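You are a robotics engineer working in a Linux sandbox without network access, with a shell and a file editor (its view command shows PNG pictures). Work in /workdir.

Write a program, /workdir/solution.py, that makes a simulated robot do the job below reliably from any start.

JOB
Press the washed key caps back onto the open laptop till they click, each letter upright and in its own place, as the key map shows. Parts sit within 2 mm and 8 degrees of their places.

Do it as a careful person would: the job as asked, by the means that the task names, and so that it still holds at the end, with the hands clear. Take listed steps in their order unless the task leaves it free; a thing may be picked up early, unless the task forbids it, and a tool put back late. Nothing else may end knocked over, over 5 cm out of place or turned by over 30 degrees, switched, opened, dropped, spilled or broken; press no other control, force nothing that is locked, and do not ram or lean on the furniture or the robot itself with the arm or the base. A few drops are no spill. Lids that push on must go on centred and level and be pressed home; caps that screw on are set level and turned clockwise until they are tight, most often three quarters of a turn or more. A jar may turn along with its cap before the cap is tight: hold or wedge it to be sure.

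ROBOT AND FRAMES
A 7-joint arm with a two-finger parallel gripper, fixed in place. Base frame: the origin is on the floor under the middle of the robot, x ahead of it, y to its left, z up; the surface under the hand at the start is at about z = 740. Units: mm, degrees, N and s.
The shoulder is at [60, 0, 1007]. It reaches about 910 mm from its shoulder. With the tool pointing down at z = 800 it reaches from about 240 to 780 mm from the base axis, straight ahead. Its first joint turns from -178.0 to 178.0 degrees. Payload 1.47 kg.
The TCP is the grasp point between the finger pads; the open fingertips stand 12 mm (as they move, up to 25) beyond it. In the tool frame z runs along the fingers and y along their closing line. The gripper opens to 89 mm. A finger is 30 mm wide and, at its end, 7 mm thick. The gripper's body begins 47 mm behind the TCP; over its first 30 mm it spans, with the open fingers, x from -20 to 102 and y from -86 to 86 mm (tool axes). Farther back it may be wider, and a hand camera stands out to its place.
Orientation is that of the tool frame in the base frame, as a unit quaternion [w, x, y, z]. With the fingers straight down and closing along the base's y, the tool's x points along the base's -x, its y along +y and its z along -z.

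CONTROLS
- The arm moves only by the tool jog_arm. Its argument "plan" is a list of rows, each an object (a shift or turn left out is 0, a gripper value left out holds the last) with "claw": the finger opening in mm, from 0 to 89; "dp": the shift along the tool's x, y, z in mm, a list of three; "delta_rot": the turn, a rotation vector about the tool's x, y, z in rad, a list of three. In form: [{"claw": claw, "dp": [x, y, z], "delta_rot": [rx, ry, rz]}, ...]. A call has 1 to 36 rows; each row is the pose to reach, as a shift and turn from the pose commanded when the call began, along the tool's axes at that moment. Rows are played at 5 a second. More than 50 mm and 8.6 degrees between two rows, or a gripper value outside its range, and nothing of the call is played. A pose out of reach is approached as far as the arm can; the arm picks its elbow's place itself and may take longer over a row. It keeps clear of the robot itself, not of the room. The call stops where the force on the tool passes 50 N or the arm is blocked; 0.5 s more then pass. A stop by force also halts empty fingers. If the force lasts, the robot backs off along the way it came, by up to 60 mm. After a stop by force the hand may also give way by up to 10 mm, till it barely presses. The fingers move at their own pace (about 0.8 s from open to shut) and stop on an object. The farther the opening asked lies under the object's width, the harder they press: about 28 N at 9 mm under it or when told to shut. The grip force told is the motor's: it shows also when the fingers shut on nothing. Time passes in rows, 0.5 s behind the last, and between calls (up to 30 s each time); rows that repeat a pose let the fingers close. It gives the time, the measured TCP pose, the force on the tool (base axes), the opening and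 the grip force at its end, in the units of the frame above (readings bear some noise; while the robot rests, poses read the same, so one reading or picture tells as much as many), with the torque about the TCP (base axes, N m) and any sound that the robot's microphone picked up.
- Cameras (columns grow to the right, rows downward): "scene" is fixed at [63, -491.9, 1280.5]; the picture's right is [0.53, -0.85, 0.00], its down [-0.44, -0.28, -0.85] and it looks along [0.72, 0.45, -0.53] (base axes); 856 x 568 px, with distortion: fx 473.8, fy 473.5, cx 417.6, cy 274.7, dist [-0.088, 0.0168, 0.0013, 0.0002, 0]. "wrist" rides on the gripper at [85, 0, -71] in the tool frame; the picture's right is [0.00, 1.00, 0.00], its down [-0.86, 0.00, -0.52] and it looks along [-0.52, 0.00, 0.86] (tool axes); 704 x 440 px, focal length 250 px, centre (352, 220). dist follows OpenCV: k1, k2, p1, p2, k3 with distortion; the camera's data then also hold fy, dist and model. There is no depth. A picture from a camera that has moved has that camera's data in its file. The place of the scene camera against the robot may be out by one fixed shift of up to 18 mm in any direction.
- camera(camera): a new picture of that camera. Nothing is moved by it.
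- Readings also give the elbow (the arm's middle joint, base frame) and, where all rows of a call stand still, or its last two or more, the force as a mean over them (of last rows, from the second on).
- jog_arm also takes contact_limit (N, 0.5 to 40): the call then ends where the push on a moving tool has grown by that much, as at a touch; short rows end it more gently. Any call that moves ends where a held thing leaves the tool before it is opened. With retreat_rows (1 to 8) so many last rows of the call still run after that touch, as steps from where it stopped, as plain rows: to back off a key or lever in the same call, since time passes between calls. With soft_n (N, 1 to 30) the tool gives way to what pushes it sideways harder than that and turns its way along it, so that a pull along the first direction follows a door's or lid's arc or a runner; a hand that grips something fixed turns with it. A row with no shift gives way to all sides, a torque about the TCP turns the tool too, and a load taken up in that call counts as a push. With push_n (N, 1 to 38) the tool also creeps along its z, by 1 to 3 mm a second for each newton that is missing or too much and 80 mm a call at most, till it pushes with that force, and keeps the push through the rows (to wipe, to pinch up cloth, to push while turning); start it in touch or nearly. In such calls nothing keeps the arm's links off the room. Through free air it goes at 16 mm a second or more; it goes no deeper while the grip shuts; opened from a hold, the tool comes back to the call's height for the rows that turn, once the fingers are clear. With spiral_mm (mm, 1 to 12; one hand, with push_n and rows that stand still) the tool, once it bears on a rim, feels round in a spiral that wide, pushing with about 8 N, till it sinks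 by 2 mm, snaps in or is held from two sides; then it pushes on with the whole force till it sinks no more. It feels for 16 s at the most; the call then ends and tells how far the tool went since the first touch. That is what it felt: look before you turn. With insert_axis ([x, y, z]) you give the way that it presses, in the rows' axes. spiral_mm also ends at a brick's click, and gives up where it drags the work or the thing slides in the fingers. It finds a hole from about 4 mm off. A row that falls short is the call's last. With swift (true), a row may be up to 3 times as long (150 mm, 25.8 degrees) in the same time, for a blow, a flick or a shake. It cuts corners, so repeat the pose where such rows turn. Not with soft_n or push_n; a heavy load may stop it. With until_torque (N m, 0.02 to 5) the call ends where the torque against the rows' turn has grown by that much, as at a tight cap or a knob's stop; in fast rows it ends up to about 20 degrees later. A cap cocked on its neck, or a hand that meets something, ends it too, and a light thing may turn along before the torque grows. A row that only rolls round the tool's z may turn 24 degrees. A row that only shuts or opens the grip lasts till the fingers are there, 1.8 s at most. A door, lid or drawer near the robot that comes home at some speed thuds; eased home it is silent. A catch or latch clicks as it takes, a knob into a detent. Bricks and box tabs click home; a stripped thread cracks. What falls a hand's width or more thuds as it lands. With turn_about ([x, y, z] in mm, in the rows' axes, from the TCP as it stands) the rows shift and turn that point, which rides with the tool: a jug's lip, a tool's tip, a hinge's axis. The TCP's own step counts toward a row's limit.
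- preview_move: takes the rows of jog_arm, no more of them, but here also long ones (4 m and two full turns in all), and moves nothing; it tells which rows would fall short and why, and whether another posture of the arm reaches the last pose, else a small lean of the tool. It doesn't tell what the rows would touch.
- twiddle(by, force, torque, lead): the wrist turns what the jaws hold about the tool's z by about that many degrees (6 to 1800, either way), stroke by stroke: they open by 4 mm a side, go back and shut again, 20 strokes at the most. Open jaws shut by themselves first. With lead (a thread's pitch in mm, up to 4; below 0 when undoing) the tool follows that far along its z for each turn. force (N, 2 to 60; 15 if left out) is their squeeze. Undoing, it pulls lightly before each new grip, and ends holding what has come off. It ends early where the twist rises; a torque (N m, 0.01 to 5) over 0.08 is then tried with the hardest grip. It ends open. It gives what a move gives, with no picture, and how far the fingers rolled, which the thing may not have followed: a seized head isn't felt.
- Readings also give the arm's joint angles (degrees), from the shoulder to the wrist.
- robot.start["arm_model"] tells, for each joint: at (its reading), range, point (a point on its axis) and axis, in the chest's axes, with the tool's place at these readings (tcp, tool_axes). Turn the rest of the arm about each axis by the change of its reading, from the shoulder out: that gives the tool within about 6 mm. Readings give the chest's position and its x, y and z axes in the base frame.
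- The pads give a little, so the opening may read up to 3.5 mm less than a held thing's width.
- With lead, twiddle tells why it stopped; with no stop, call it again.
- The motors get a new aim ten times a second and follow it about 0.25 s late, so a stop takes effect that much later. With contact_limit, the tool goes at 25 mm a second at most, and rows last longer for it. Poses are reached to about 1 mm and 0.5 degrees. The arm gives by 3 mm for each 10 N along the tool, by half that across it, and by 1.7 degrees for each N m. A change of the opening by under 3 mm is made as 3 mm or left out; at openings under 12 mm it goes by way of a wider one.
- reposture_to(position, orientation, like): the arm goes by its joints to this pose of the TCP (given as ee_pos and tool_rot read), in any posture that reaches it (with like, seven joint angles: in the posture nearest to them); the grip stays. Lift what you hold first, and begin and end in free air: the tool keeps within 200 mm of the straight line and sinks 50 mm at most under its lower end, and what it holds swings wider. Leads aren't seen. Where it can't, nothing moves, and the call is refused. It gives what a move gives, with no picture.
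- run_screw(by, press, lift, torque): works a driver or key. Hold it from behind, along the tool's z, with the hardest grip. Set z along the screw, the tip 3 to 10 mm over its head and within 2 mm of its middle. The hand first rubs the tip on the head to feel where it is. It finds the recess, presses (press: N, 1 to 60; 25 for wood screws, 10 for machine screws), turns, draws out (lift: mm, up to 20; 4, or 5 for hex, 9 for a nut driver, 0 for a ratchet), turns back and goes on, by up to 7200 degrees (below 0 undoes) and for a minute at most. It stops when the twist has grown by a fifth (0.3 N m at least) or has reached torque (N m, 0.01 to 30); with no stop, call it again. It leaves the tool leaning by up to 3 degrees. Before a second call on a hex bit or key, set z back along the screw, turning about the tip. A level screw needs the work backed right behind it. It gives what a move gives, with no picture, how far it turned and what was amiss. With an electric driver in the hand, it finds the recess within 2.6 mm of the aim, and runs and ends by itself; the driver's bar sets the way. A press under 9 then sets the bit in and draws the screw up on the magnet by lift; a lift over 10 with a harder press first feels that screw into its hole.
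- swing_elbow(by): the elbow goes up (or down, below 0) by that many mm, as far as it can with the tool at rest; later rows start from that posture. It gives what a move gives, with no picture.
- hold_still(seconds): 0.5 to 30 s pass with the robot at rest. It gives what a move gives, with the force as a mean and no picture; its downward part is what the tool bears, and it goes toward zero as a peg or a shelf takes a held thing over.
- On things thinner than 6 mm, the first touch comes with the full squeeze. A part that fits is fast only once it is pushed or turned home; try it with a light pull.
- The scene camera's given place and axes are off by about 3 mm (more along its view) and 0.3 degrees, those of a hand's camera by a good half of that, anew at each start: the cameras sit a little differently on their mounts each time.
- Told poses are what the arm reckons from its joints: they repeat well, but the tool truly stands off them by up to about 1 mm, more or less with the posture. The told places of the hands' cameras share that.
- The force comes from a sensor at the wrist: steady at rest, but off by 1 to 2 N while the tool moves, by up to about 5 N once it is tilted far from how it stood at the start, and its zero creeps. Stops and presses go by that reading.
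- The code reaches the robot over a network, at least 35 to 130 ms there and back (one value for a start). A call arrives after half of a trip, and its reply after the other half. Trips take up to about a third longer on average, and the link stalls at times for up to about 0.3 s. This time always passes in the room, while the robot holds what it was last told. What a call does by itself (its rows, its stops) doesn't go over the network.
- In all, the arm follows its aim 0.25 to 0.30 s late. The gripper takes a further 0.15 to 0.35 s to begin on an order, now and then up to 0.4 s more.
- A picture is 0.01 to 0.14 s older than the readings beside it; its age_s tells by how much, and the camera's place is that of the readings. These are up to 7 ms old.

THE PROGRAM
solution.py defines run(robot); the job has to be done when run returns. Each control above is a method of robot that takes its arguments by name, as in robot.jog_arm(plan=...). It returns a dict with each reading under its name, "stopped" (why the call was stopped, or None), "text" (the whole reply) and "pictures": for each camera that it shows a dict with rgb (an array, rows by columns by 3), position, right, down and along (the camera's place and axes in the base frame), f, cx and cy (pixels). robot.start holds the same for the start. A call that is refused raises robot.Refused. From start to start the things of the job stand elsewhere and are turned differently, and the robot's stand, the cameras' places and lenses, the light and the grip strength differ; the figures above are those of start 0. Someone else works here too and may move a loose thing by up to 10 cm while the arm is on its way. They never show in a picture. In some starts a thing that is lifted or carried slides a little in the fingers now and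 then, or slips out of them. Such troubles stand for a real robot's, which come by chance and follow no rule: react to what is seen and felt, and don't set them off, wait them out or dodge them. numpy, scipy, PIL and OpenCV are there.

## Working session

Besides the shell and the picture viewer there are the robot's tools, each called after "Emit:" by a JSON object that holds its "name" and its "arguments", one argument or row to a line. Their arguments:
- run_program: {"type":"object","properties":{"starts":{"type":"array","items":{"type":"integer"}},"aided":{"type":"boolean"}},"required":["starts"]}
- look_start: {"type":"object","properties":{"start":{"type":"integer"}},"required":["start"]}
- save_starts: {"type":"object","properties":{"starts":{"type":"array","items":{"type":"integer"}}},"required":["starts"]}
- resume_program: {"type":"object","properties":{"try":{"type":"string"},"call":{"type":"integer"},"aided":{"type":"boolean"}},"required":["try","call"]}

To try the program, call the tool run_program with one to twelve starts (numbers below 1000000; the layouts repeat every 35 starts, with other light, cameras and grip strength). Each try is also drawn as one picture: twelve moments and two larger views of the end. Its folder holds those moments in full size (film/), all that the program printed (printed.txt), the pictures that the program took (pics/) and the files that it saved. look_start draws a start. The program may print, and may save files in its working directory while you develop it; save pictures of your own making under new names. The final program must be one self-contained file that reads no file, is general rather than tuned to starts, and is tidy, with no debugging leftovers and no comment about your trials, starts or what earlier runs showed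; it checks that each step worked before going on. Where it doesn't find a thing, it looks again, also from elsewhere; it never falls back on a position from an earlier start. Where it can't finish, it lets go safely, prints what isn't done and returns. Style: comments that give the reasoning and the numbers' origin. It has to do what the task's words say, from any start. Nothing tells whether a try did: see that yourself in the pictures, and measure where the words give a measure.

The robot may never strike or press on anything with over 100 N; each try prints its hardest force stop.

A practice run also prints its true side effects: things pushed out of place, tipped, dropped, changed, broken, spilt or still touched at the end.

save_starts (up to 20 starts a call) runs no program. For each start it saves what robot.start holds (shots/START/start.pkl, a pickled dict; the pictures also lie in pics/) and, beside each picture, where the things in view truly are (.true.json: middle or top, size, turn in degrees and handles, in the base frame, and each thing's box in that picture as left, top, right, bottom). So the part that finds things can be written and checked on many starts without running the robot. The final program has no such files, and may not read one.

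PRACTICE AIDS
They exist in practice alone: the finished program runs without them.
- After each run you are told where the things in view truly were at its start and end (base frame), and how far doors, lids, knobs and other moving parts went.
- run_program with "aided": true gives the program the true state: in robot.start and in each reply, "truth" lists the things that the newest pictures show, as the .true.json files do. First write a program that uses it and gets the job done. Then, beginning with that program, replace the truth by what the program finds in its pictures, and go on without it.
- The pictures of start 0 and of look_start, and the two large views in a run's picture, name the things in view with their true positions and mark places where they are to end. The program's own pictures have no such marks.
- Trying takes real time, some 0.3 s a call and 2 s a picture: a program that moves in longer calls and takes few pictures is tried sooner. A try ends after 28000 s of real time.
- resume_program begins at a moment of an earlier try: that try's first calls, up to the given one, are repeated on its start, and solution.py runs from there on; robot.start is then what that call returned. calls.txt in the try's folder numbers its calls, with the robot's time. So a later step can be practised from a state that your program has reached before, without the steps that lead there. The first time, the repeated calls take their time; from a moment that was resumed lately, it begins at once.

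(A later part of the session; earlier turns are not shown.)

Emit:
{"name": "run_program", "arguments": {
  "starts": [100,101,102,103,104,105,106,107,108,109,110,111]
}}

```text
start 100: the program ran to its end; ended at 603 s after 475 calls; force stops 0; side effects: none; picture: runs/027_start100/film.png
truly, at the start (base frame, mm): key cap middle [664.0, 161.0, 757.0], turned -83.0 degrees; key cap middle [629.0, 118.0, 757.0], turned -83.0 degrees; key cap middle [669.0, 123.0, 757.0], turned -83.0 degrees; key cap middle [753.0, 95.0, 757.0], turned 7.0 degrees; key cap middle [748.0, 133.0, 757.0], turned -83.0 degrees; key cap middle [783.0, 176.0, 757.0], turned -83.0 degrees; key cap middle [743.0, 171.0, 757.0], turned -83.0 degrees; key cap middle [673.0, 85.0, 757.0], turned -83.0 degrees; key cap middle [708.0, 128.0, 757.0], turned 7.0 degrees; key cap middle [703.0, 166.0, 757.0], turned -83.0 degrees; key cap middle [634.0, 80.0, 757.0], turned -83.0 degrees; key cap middle [788.0, 138.0, 757.0], turned -173.0 degrees; key cap middle [624.0, 155.0, 757.0], turned 7.0 degrees; key cap middle [713.0, 90.0, 757.0], turned -173.0 degrees; key cap middle [792.0, 100.0, 757.0], turned -83.0 degrees; open laptop middle [751.0, -175.0, 814.0], turned -90.0 degrees
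truly, at the end (base frame, mm): key cap middle [732.0, -75.0, 760.0], turned -90.0 degrees; key cap middle [732.0, -94.0, 760.0], turned -90.0 degrees; key cap middle [732.0, -113.0, 760.0], turned -89.0 degrees; key cap middle [732.0, -132.0, 760.0], turned -91.0 degrees; key cap middle [732.0, -151.0, 760.0], turned -90.0 degrees; key cap middle [713.0, -80.0, 760.0], turned -88.0 degrees; key cap middle [713.0, -99.0, 760.0], turned -88.0 degrees; key cap middle [713.0, -118.0, 760.0], turned -90.0 degrees; key cap middle [713.0, -137.0, 760.0], turned -90.0 degrees; key cap middle [713.0, -156.0, 760.0], turned -89.0 degrees; key cap middle [694.0, -90.0, 760.0], turned -89.0 degrees; key cap middle [694.0, -109.0, 760.0], turned -90.0 degrees; key cap middle [694.0, -128.0, 760.0], turned -89.0 degrees; key cap middle [694.0, -147.0, 760.0], turned -89.0 degrees; key cap middle [694.0, -166.0, 760.0], turned -90.0 degrees; open laptop middle [751.0, -175.0, 814.0], turned -90.0 degrees
All caps have clicked into their places.

start 101: the program ran to its end; ended at 597 s after 473 calls; force stops 0; side effects: none; picture: runs/027_start101/film.png
truly, at the start (base frame, mm): key cap middle [612.0, 201.0, 757.0], turned -88.0 degrees; key cap middle [573.0, 162.0, 757.0], turned -88.0 degrees; key cap middle [613.0, 163.0, 757.0], turned -88.0 degrees; key cap middle [694.0, 127.0, 757.0], turned 2.0 degrees; key cap middle [693.0, 165.0, 757.0], turned -88.0 degrees; key cap middle [732.0, 204.0, 757.0], turned -88.0 degrees; key cap middle [692.0, 203.0, 757.0], turned -88.0 degrees; key cap middle [614.0, 125.0, 757.0], turned -88.0 degrees; key cap middle [653.0, 164.0, 757.0], turned 2.0 degrees; key cap middle [652.0, 202.0, 757.0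], turned -88.0 degrees; key cap middle [574.0, 124.0, 757.0], turned -88.0 degrees; key cap middle [733.0, 166.0, 757.0], turned -178.0 degrees; key cap middle [572.0, 200.0, 757.0], turned 2.0 degrees; key cap middle [654.0, 126.0, 757.0], turned -178.0 degrees; key cap middle [734.0, 128.0, 757.0], turned -88.0 degrees
truly, at the end (base frame, mm): key cap middle [632.0, -25.0, 760.0], turned -93.0 degrees; key cap middle [632.0, -44.0, 760.0], turned -90.0 degrees; key cap middle [632.0, -63.0, 760.0], turned -91.0 degrees; key cap middle [632.0, -82.0, 760.0], turned -91.0 degrees; key cap middle [632.0, -101.0, 760.0], turned -90.0 degrees; key cap middle [613.0, -30.0, 760.0], turned -92.0 degrees; key cap middle [613.0, -49.0, 760.0], turned -90.0 degrees; key cap middle [613.0, -68.0, 760.0], turned -90.0 degrees; key cap middle [613.0, -87.0, 760.0], turned -90.0 degrees; key cap middle [613.0, -106.0, 760.0], turned -91.0 degrees; key cap middle [594.0, -40.0, 760.0], turned -90.0 degrees; key cap middle [594.0, -59.0, 760.0], turned -90.0 degrees; key cap middle [594.0, -78.0, 760.0], turned -90.0 degrees; key cap middle [594.0, -97.0, 760.0], turned -90.0 degrees; key cap middle [594.0, -116.0, 760.0], turned -90.0 degrees; open laptop middle [651.0, -125.0, 814.0], turned -90.0 degrees
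All caps have clicked into their places.

start 102: the program ran to its end; ended at 565 s after 473 calls; force stops 0; side effects: none; picture: runs/027_start102/film.png
truly, at the start (base frame, mm): key cap middle [518.0, 164.0, 757.0], turned -88.0 degrees; key cap middle [480.0, 125.0, 757.0], turned -88.0 degrees; key cap middle [520.0, 126.0, 757.0], turned -88.0 degrees; key cap middle [601.0, 91.0, 757.0], turned 2.0 degrees; key cap middle [599.0, 129.0, 757.0], turned -88.0 degrees; key cap middle [638.0, 168.0, 757.0], turned -88.0 degrees; key cap middle [598.0, 167.0, 757.0], turned -88.0 degrees; key cap middle [521.0, 88.0, 757.0], turned -88.0 degrees; key cap middle [560.0, 128.0, 757.0], turned 2.0 degrees; key cap middle [558.0, 166.0, 757.0], turned -88.0 degrees; key cap middle [481.0, 87.0, 757.0], turned -88.0 degrees; key cap middle [639.0, 130.0, 757.0], turned -178.0 degrees; key cap middle [478.0, 163.0, 757.0], turned 2.0 degrees; key cap middle [561.0, 90.0, 757.0], turned -178.0 degrees; key cap middle [641.0, 92.0, 757.0], turned -88.0 degrees; white drying board middle [560.0, 128.0, 749.0], turned -88.0 degrees
truly, at the end (base frame, mm): key cap middle [582.0, -75.0, 760.0], turned -90.0 degrees; key cap middle [582.0, -94.0, 760.0], turned -88.0 degrees; key cap middle [582.0, -113.0, 760.0], turned -89.0 degrees; key cap middle [582.0, -132.0, 760.0], turned -90.0 degrees; key cap middle [582.0, -151.0, 760.0], turned -88.0 degrees; key cap middle [563.0, -80.0, 760.0], turned -90.0 degrees; key cap middle [563.0, -99.0, 760.0], turned -92.0 degrees; key cap middle [563.0, -118.0, 760.0], turned -89.0 degrees; key cap middle [563.0, -137.0, 760.0], turned -90.0 degrees; key cap middle [563.0, -156.0, 760.0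], turned -90.0 degrees; key cap middle [544.0, -90.0, 760.0], turned -91.0 degrees; key cap middle [544.0, -109.0, 760.0], turned -91.0 degrees; key cap middle [544.0, -128.0, 760.0], turned -90.0 degrees; key cap middle [544.0, -147.0, 760.0], turned -90.0 degrees; key cap middle [544.0, -166.0, 760.0], turned -89.0 degrees; open laptop middle [601.0, -175.0, 814.0], turned -90.0 degrees
All caps have clicked into their places.

start 103: the program ran to its end; ended at 581 s after 466 calls; force stops 0; side effects: none; picture: runs/027_start103/film.png
truly, at the start (base frame, mm): key cap middle [596.0, 119.0, 757.0], turned -103.0 degrees; key cap middle [549.0, 91.0, 757.0], turned -103.0 degrees; key cap middle [588.0, 82.0, 757.0], turned -103.0 degrees; key cap middle [658.0, 28.0, 757.0], turned -13.0 degrees; key cap middle [666.0, 65.0, 757.0], turned -103.0 degrees; key cap middle [714.0, 93.0, 757.0], turned -103.0 degrees; key cap middle [675.0, 102.0, 757.0], turned -103.0 degrees; key cap middle [580.0, 45.0, 757.0], turned -103.0 degrees; key cap middle [627.0, 74.0, 757.0], turned -13.0 degrees; key cap middle [635.0, 111.0, 757.0], turned -103.0 degrees; key cap middle [541.0, 54.0, 757.0], turned -103.0 degrees; key cap middle [705.0, 56.0, 757.0], turned 167.0 degrees; key cap middle [557.0, 128.0, 757.0], turned -13.0 degrees; key cap middle [619.0, 37.0, 757.0], turned 167.0 degrees; key cap middle [697.0, 19.0, 757.0], turned -103.0 degrees; open laptop middle [651.0, -225.0, 814.0], turned -90.0 degrees
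truly, at the end (base frame, mm): key cap middle [632.0, -125.0, 760.0], turned -89.0 degrees; key cap middle [632.0, -144.0, 760.0], turned -90.0 degrees; key cap middle [632.0, -163.0, 760.0], turned -90.0 degrees; key cap middle [632.0, -182.0, 760.0], turned -90.0 degrees; key cap middle [632.0, -201.0, 760.0], turned -89.0 degrees; key cap middle [613.0, -130.0, 760.0], turned -92.0 degrees; key cap middle [613.0, -149.0, 760.0], turned -89.0 degrees; key cap middle [613.0, -168.0, 760.0], turned -89.0 degrees; key cap middle [613.0, -187.0, 760.0], turned -89.0 degrees; key cap middle [613.0, -206.0, 760.0], turned -91.0 degrees; key cap middle [594.0, -140.0, 760.0], turned -89.0 degrees; key cap middle [594.0, -159.0, 760.0], turned -91.0 degrees; key cap middle [594.0, -178.0, 760.0], turned -91.0 degrees; key cap middle [594.0, -197.0, 760.0], turned -89.0 degrees; key cap middle [594.0, -216.0, 760.0], turned -88.0 degrees; open laptop middle [651.0, -225.0, 814.0], turned -90.0 degrees
All caps have clicked into their places.

start 104: the program ran to its end; ended at 599 s after 474 calls; force stops 0; side effects: none; picture: runs/027_start104/film.png
truly, at the start (base frame, mm): key cap middle [637.0, 135.0, 757.0], turned -96.0 degrees; key cap middle [594.0, 101.0, 757.0], turned -96.0 degrees; key cap middle [634.0, 97.0, 757.0], turned -96.0 degrees; key cap middle [709.0, 51.0, 757.0], turned -6.0 degrees; key cap middle [713.0, 89.0, 757.0], turned -96.0 degrees; key cap middle [757.0, 123.0, 757.0], turned -96.0 degrees; key cap middle [717.0, 127.0, 757.0], turned -96.0 degrees; key cap middle [630.0, 59.0, 757.0], turned -96.0 degrees; key cap middle [673.0, 93.0, 757.0], turned -6.0 degrees; key cap middle [677.0, 131.0, 757.0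], turned -96.0 degrees; key cap middle [590.0, 63.0, 757.0], turned -96.0 degrees; key cap middle [753.0, 85.0, 757.0], turned 174.0 degrees; key cap middle [598.0, 138.0, 757.0], turned -6.0 degrees; key cap middle [670.0, 55.0, 757.0], turned 174.0 degrees; key cap middle [749.0, 47.0, 757.0], turned -96.0 degrees; white drying board middle [673.0, 93.0, 749.0], turned -96.0 degrees
truly, at the end (base frame, mm): key cap middle [632.0, -75.0, 760.0], turned -90.0 degrees; key cap middle [632.0, -94.0, 760.0], turned -90.0 degrees; key cap middle [632.0, -113.0, 760.0], turned -90.0 degrees; key cap middle [632.0, -132.0, 760.0], turned -90.0 degrees; key cap middle [632.0, -151.0, 760.0], turned -89.0 degrees; key cap middle [613.0, -80.0, 760.0], turned -91.0 degrees; key cap middle [613.0, -99.0, 760.0], turned -89.0 degrees; key cap middle [613.0, -118.0, 760.0], turned -90.0 degrees; key cap middle [613.0, -137.0, 760.0], turned -90.0 degrees; key cap middle [613.0, -156.0, 760.0], turned -88.0 degrees; key cap middle [594.0, -90.0, 760.0], turned -90.0 degrees; key cap middle [594.0, -109.0, 760.0], turned -91.0 degrees; key cap middle [594.0, -128.0, 760.0], turned -92.0 degrees; key cap middle [594.0, -147.0, 760.0], turned -90.0 degrees; key cap middle [594.0, -166.0, 760.0], turned -90.0 degrees; open laptop middle [651.0, -175.0, 814.0], turned -90.0 degrees
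All caps have clicked into their places.

start 105: the program ran to its end; ended at 568 s after 476 calls; force stops 0; side effects: none; picture: runs/027_start105/film.png
truly, at the start (base frame, mm): key cap middle [506.0, 37.0, 757.0], turned -77.0 degrees; key cap middle [475.0, -9.0, 757.0], turned -77.0 degrees; key cap middle [514.0, 0.0, 757.0], turned -77.0 degrees; key cap middle [601.0, -18.0, 757.0], turned 13.0 degrees; key cap middle [592.0, 19.0, 757.0], turned -77.0 degrees; key cap middle [622.0, 65.0, 757.0], turned -77.0 degrees; key cap middle [583.0, 56.0, 757.0], turned -77.0 degrees; key cap middle [523.0, -37.0, 757.0], turned -77.0 degrees; key cap middle [553.0, 10.0, 757.0], turned 13.0 degrees; key cap middle [544.0, 47.0, 757.0], turned -77.0 degrees; key cap middle [484.0, -46.0, 757.0], turned -77.0 degrees; key cap middle [631.0, 28.0, 757.0], turned -167.0 degrees; key cap middle [467.0, 28.0, 757.0], turned 13.0 degrees; key cap middle [562.0, -27.0, 757.0], turned -167.0 degrees; key cap middle [640.0, -9.0, 757.0], turned -77.0 degrees; open laptop middle [651.0, -275.0, 814.0], turned -90.0 degrees
truly, at the end (base frame, mm): key cap middle [632.0, -175.0, 760.0], turned -88.0 degrees; key cap middle [632.0, -194.0, 760.0], turned -91.0 degrees; key cap middle [632.0, -213.0, 760.0], turned -87.0 degrees; key cap middle [632.0, -232.0, 760.0], turned -89.0 degrees; key cap middle [632.0, -251.0, 760.0], turned -91.0 degrees; key cap middle [613.0, -180.0, 760.0], turned -89.0 degrees; key cap middle [613.0, -199.0, 760.0], turned -90.0 degrees; key cap middle [613.0, -218.0, 760.0], turned -89.0 degrees; key cap middle [613.0, -237.0, 760.0], turned -91.0 degrees; key cap middle [613.0, -256.0, 760.0], turned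 -91.0 degrees; key cap middle [594.0, -190.0, 760.0], turned -89.0 degrees; key cap middle [594.0, -209.0, 760.0], turned -90.0 degrees; key cap middle [594.0, -228.0, 760.0], turned -92.0 degrees; key cap middle [594.0, -247.0, 760.0], turned -90.0 degrees; key cap middle [594.0, -266.0, 760.0], turned -90.0 degrees; open laptop middle [651.0, -275.0, 814.0], turned -90.0 degrees
All caps have clicked into their places.

start 106: the program ran to its end; ended at 573 s after 472 calls; force stops 0; side effects: none; picture: runs/027_start106/film.png
truly, at the start (base frame, mm): key cap middle [587.0, 15.0, 757.0], turned -96.0 degrees; key cap middle [543.0, -18.0, 757.0], turned -96.0 degrees; key cap middle [583.0, -23.0, 757.0], turned -96.0 degrees; key cap middle [658.0, -69.0, 757.0], turned -6.0 degrees; key cap middle [663.0, -32.0, 757.0], turned -96.0 degrees; key cap middle [706.0, 2.0, 757.0], turned -96.0 degrees; key cap middle [667.0, 6.0, 757.0], turned -96.0 degrees; key cap middle [579.0, -61.0, 757.0], turned -96.0 degrees; key cap middle [623.0, -27.0, 757.0], turned -6.0 degrees; key cap middle [627.0, 11.0, 757.0], turned -96.0 degrees; key cap middle [539.0, -56.0, 757.0], turned -96.0 degrees; key cap middle [702.0, -36.0, 757.0], turned 174.0 degrees; key cap middle [547.0, 19.0, 757.0], turned -6.0 degrees; key cap middle [619.0, -65.0, 757.0], turned 174.0 degrees; key cap middle [698.0, -74.0, 757.0], turned -96.0 degrees; open laptop middle [651.0, -275.0, 814.0], turned -90.0 degrees
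truly, at the end (base frame, mm): key cap middle [632.0, -175.0, 760.0], turned -90.0 degrees; key cap middle [632.0, -194.0, 760.0], turned -91.0 degrees; key cap middle [632.0, -213.0, 760.0], turned -89.0 degrees; key cap middle [632.0, -232.0, 760.0], turned -90.0 degrees; key cap middle [632.0, -251.0, 760.0], turned -90.0 degrees; key cap middle [613.0, -180.0, 760.0], turned -89.0 degrees; key cap middle [613.0, -199.0, 760.0], turned -90.0 degrees; key cap middle [613.0, -218.0, 760.0], turned -92.0 degrees; key cap middle [613.0, -237.0, 760.0], turned -91.0 degrees; key cap middle [613.0, -256.0, 760.0], turned -91.0 degrees; key cap middle [594.0, -190.0, 760.0], turned -90.0 degrees; key cap middle [594.0, -209.0, 760.0], turned -90.0 degrees; key cap middle [594.0, -228.0, 760.0], turned -90.0 degrees; key cap middle [594.0, -247.0, 760.0], turned -91.0 degrees; key cap middle [594.0, -266.0, 760.0], turned -88.0 degrees; open laptop middle [651.0, -275.0, 814.0], turned -90.0 degrees
All caps have clicked into their places.

start 107: the program ran to its end; ended at 933 s after 746 calls; force stops 0; side effects: none; picture: runs/027_start107/film.png
truly, at the start (base frame, mm): key cap middle [514.0, 80.0, 757.0], turned -76.0 degrees; key cap middle [484.0, 34.0, 757.0], turned -76.0 degrees; key cap middle [523.0, 43.0, 757.0], turned -76.0 degrees; key cap middle [610.0, 25.0, 757.0], turned 14.0 degrees; key cap middle [601.0, 62.0, 757.0], turned -76.0 degrees; key cap middle [631.0, 108.0, 757.0], turned -76.0 degrees; key cap middle [592.0, 99.0, 757.0], turned -76.0 degrees; key cap middle [532.0, 6.0, 757.0], turned -76.0 degrees; key cap middle [562.0, 53.0, 757.0], turned 14.0 degrees; key cap middle [553.0, 90.0, 757.0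], turned -76.0 degrees; key cap middle [493.0, -3.0, 757.0], turned -76.0 degrees; key cap middle [640.0, 72.0, 757.0], turned -166.0 degrees; key cap middle [476.0, 71.0, 757.0], turned 14.0 degrees; key cap middle [571.0, 16.0, 757.0], turned -166.0 degrees; key cap middle [649.0, 35.0, 757.0], turned -76.0 degrees; open laptop middle [651.0, -225.0, 814.0], turned -90.0 degrees
truly, at the end (base frame, mm): key cap middle [632.0, -125.0, 760.0], turned -92.0 degrees; key cap middle [632.0, -144.0, 760.0], turned -88.0 degrees; key cap middle [632.0, -163.0, 760.0], turned -91.0 degrees; key cap middle [632.0, -182.0, 760.0], turned -90.0 degrees; key cap middle [632.0, -201.0, 760.0], turned -90.0 degrees; key cap middle [613.0, -130.0, 760.0], turned -90.0 degrees; key cap middle [613.0, -149.0, 760.0], turned -90.0 degrees; key cap middle [613.0, -168.0, 760.0], turned -89.0 degrees; key cap middle [613.0, -187.0, 760.0], turned -91.0 degrees; key cap middle [613.0, -206.0, 760.0], turned -89.0 degrees; key cap middle [594.0, -140.0, 760.0], turned -89.0 degrees; key cap middle [594.0, -159.0, 760.0], turned -91.0 degrees; key cap middle [594.0, -178.0, 760.0], turned -91.0 degrees; key cap middle [594.0, -197.0, 760.0], turned -89.0 degrees; key cap middle [594.0, -216.0, 760.0], turned -90.0 degrees; open laptop middle [651.0, -225.0, 814.0], turned -90.0 degrees
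Cap W: stopped in row 5: the held thing left the tool.
Cap T: stopped in row 15: the held thing left the tool.
All caps have clicked into their places.

start 108: the program ran to its end; ended at 617 s after 476 calls; force stops 0; side effects: none; picture: runs/027_start108/film.png
truly, at the start (base frame, mm): key cap middle [483.0, 31.0, 757.0], turned -92.0 degrees; key cap middle [441.0, -5.0, 757.0], turned -92.0 degrees; key cap middle [481.0, -7.0, 757.0], turned -92.0 degrees; key cap middle [559.0, -48.0, 757.0], turned -2.0 degrees; key cap middle [561.0, -10.0, 757.0], turned -92.0 degrees; key cap middle [603.0, 26.0, 757.0], turned -92.0 degrees; key cap middle [563.0, 28.0, 757.0], turned -92.0 degrees; key cap middle [479.0, -45.0, 757.0], turned -92.0 degrees; key cap middle [521.0, -8.0, 757.0], turned -2.0 degrees; key cap middle [523.0, 30.0, 757.0], turned -92.0 degrees; key cap middle [439.0, -43.0, 757.0], turned -92.0 degrees; key cap middle [601.0, -12.0, 757.0], turned 178.0 degrees; key cap middle [443.0, 33.0, 757.0], turned -2.0 degrees; key cap middle [519.0, -46.0, 757.0], turned 178.0 degrees; key cap middle [599.0, -50.0, 757.0], turned -92.0 degrees; open laptop middle [651.0, -275.0, 814.0], turned -90.0 degrees
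truly, at the end (base frame, mm): key cap middle [632.0, -175.0, 760.0], turned -89.0 degrees; key cap middle [632.0, -194.0, 760.0], turned -90.0 degrees; key cap middle [632.0, -213.0, 760.0], turned -92.0 degrees; key cap middle [632.0, -232.0, 760.0], turned -89.0 degrees; key cap middle [632.0, -251.0, 760.0], turned -89.0 degrees; key cap middle [613.0, -180.0, 760.0], turned -88.0 degrees; key cap middle [613.0, -199.0, 760.0], turned -90.0 degrees; key cap middle [613.0, -218.0, 760.0], turned -90.0 degrees; key cap middle [613.0, -237.0, 760.0], turned -90.0 degrees; key cap middle [613.0, -256.0, 760.0], turned -91.0 degrees; key cap middle [594.0, -190.0, 760.0], turned -90.0 degrees; key cap middle [594.0, -209.0, 760.0], turned -90.0 degrees; key cap middle [594.0, -228.0, 760.0], turned -91.0 degrees; key cap middle [594.0, -247.0, 760.0], turned -91.0 degrees; key cap middle [594.0, -266.0, 760.0], turned -93.0 degrees; open laptop middle [651.0, -275.0, 814.0], turned -90.0 degrees
All caps have clicked into their places.

start 109: the program ran to its end; ended at 564 s after 475 calls; force stops 0; side effects: none; picture: runs/027_start109/film.png
truly, at the start (base frame, mm): key cap middle [552.0, 121.0, 757.0], turned -100.0 degrees; key cap middle [506.0, 91.0, 757.0], turned -100.0 degrees; key cap middle [545.0, 84.0, 757.0], turned -100.0 degrees; key cap middle [617.0, 32.0, 757.0], turned -10.0 degrees; key cap middle [624.0, 70.0, 757.0], turned -100.0 degrees; key cap middle [670.0, 100.0, 757.0], turned -100.0 degrees; key cap middle [631.0, 107.0, 757.0], turned -100.0 degrees; key cap middle [539.0, 46.0, 757.0], turned -100.0 degrees; key cap middle [585.0, 77.0, 757.0], turned -10.0 degrees; key cap middle [591.0,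 114.0, 757.0], turned -100.0 degrees; key cap middle [499.0, 53.0, 757.0], turned -100.0 degrees; key cap middle [663.0, 63.0, 757.0], turned 170.0 degrees; key cap middle [512.0, 128.0, 757.0], turned -10.0 degrees; key cap middle [578.0, 39.0, 757.0], turned 170.0 degrees; key cap middle [657.0, 25.0, 757.0], turned -100.0 degrees; kit tray middle [555.0, 310.0, 757.0], turned -90.0 degrees
truly, at the end (base frame, mm): key cap middle [582.0, -125.0, 760.0], turned -90.0 degrees; key cap middle [582.0, -144.0, 760.0], turned -93.0 degrees; key cap middle [582.0, -163.0, 760.0], turned -89.0 degrees; key cap middle [582.0, -182.0, 760.0], turned -90.0 degrees; key cap middle [582.0, -201.0, 760.0], turned -91.0 degrees; key cap middle [563.0, -130.0, 760.0], turned -89.0 degrees; key cap middle [563.0, -149.0, 760.0], turned -91.0 degrees; key cap middle [563.0, -168.0, 760.0], turned -88.0 degrees; key cap middle [563.0, -187.0, 760.0], turned -90.0 degrees; key cap middle [563.0, -206.0, 760.0], turned -90.0 degrees; key cap middle [544.0, -140.0, 760.0], turned -88.0 degrees; key cap middle [544.0, -159.0, 760.0], turned -90.0 degrees; key cap middle [544.0, -178.0, 760.0], turned -92.0 degrees; key cap middle [544.0, -197.0, 760.0], turned -91.0 degrees; key cap middle [544.0, -216.0, 760.0], turned -91.0 degrees; open laptop middle [601.0, -225.0, 814.0], turned -90.0 degrees
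All caps have clicked into their places.

start 110: the program ran to its end; ended at 610 s after 475 calls; force stops 0; side effects: none; picture: runs/027_start110/film.png
truly, at the start (base frame, mm): key cap middle [479.0, 97.0, 757.0], turned -82.0 degrees; key cap middle [445.0, 54.0, 757.0], turned -82.0 degrees; key cap middle [485.0, 60.0, 757.0], turned -82.0 degrees; key cap middle [569.0, 33.0, 757.0], turned 8.0 degrees; key cap middle [564.0, 71.0, 757.0], turned -82.0 degrees; key cap middle [598.0, 114.0, 757.0], turned -82.0 degrees; key cap middle [559.0, 109.0, 757.0], turned -82.0 degrees; key cap middle [490.0, 22.0, 757.0], turned -82.0 degrees; key cap middle [524.0, 65.0, 757.0], turned 8.0 degrees; key cap middle [519.0, 103.0, 757.0], turned -82.0 degrees; key cap middle [450.0, 16.0, 757.0], turned -82.0 degrees; key cap middle [603.0, 77.0, 757.0], turned -172.0 degrees; key cap middle [440.0, 92.0, 757.0], turned 8.0 degrees; key cap middle [530.0, 28.0, 757.0], turned -172.0 degrees; key cap middle [609.0, 39.0, 757.0], turned -82.0 degrees; white drying board middle [524.0, 65.0, 749.0], turned -82.0 degrees
truly, at the end (base frame, mm): key cap middle [632.0, -125.0, 760.0], turned -90.0 degrees; key cap middle [632.0, -144.0, 760.0], turned -90.0 degrees; key cap middle [632.0, -163.0, 760.0], turned -89.0 degrees; key cap middle [632.0, -182.0, 760.0], turned -90.0 degrees; key cap middle [632.0, -201.0, 760.0], turned -92.0 degrees; key cap middle [613.0, -130.0, 760.0], turned -91.0 degrees; key cap middle [613.0, -149.0, 760.0], turned -89.0 degrees; key cap middle [613.0, -168.0, 760.0], turned -88.0 degrees; key cap middle [613.0, -187.0, 760.0], turned -93.0 degrees; key cap middle [613.0, -206.0, 760.0], turned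 -90.0 degrees; key cap middle [594.0, -140.0, 760.0], turned -90.0 degrees; key cap middle [594.0, -159.0, 760.0], turned -91.0 degrees; key cap middle [594.0, -178.0, 760.0], turned -89.0 degrees; key cap middle [594.0, -197.0, 760.0], turned -91.0 degrees; key cap middle [594.0, -216.0, 760.0], turned -91.0 degrees; open laptop middle [651.0, -225.0, 814.0], turned -90.0 degrees
All caps have clicked into their places.

start 111: the program ran to its end; ended at 603 s after 476 calls; force stops 0; side effects: none; picture: runs/027_start111/film.png
truly, at the start (base frame, mm): key cap middle [647.0, 75.0, 757.0], turned -98.0 degrees; key cap middle [602.0, 42.0, 757.0], turned -98.0 degrees; key cap middle [642.0, 37.0, 757.0], turned -98.0 degrees; key cap middle [716.0, -12.0, 757.0], turned -8.0 degrees; key cap middle [721.0, 26.0, 757.0], turned -98.0 degrees; key cap middle [766.0, 58.0, 757.0], turned -98.0 degrees; key cap middle [726.0, 64.0, 757.0], turned -98.0 degrees; key cap middle [637.0, -1.0, 757.0], turned -98.0 degrees; key cap middle [681.0, 32.0, 757.0], turned -8.0 degrees; key cap middle [687.0, 69.0, 757.0], turned -98.0 degrees; key cap middle [597.0, 5.0, 757.0], turned -98.0 degrees; key cap middle [761.0, 21.0, 757.0], turned 172.0 degrees; key cap middle [607.0, 80.0, 757.0], turned -8.0 degrees; key cap middle [676.0, -6.0, 757.0], turned 172.0 degrees; key cap middle [756.0, -17.0, 757.0], turned -98.0 degrees
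truly, at the end (base frame, mm): key cap middle [782.0, -125.0, 760.0], turned -88.0 degrees; key cap middle [782.0, -144.0, 760.0], turned -91.0 degrees; key cap middle [782.0, -163.0, 760.0], turned -91.0 degrees; key cap middle [782.0, -182.0, 760.0], turned -88.0 degrees; key cap middle [782.0, -201.0, 760.0], turned -91.0 degrees; key cap middle [763.0, -130.0, 760.0], turned -90.0 degrees; key cap middle [763.0, -149.0, 760.0], turned -89.0 degrees; key cap middle [763.0, -168.0, 760.0], turned -89.0 degrees; key cap middle [763.0, -187.0, 760.0], turned -92.0 degrees; key cap middle [763.0, -206.0, 760.0], turned -90.0 degrees; key cap middle [744.0, -140.0, 760.0], turned -92.0 degrees; key cap middle [744.0, -159.0, 760.0], turned -90.0 degrees; key cap middle [744.0, -178.0, 760.0], turned -91.0 degrees; key cap middle [744.0, -197.0, 760.0], turned -90.0 degrees; key cap middle [744.0, -216.0, 760.0], turned -90.0 degrees; open laptop middle [801.0, -225.0, 814.0], turned -90.0 degrees
All caps have clicked into their places.
```

View /workdir/runs/027_start107/film.png

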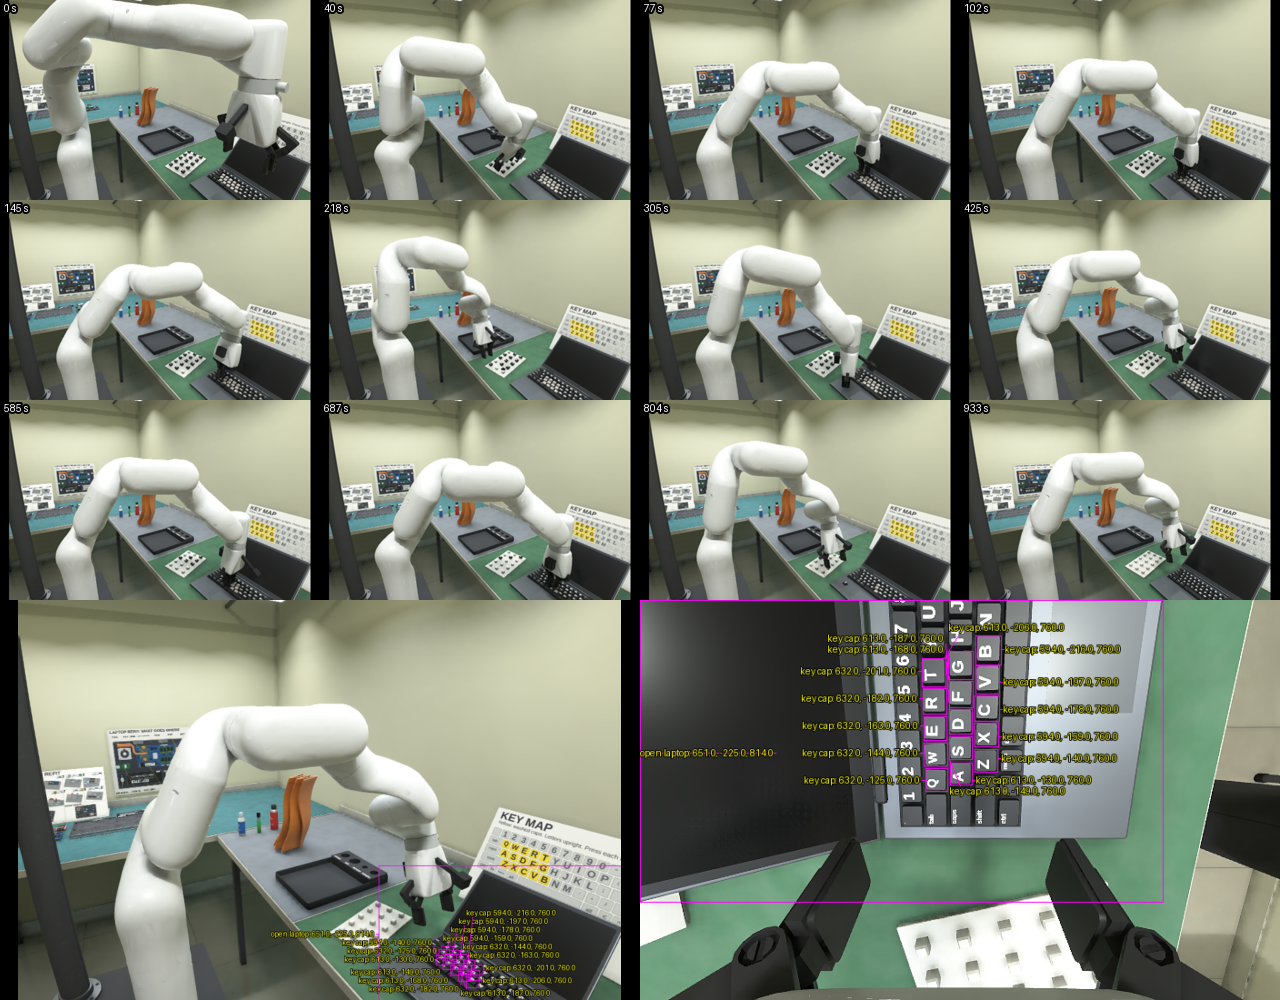

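```bash
cd /workdir; ls runs/027_start107/film | tail -4; tail -3 runs/027_start107/calls.txt | cut -c1-200
```

```text
08_585s.png
09_687s.png
10_804s.png
11_933s.png
744 932.1 s jog_arm
745 933.1 s hold_still
746 933.2 s camera
```

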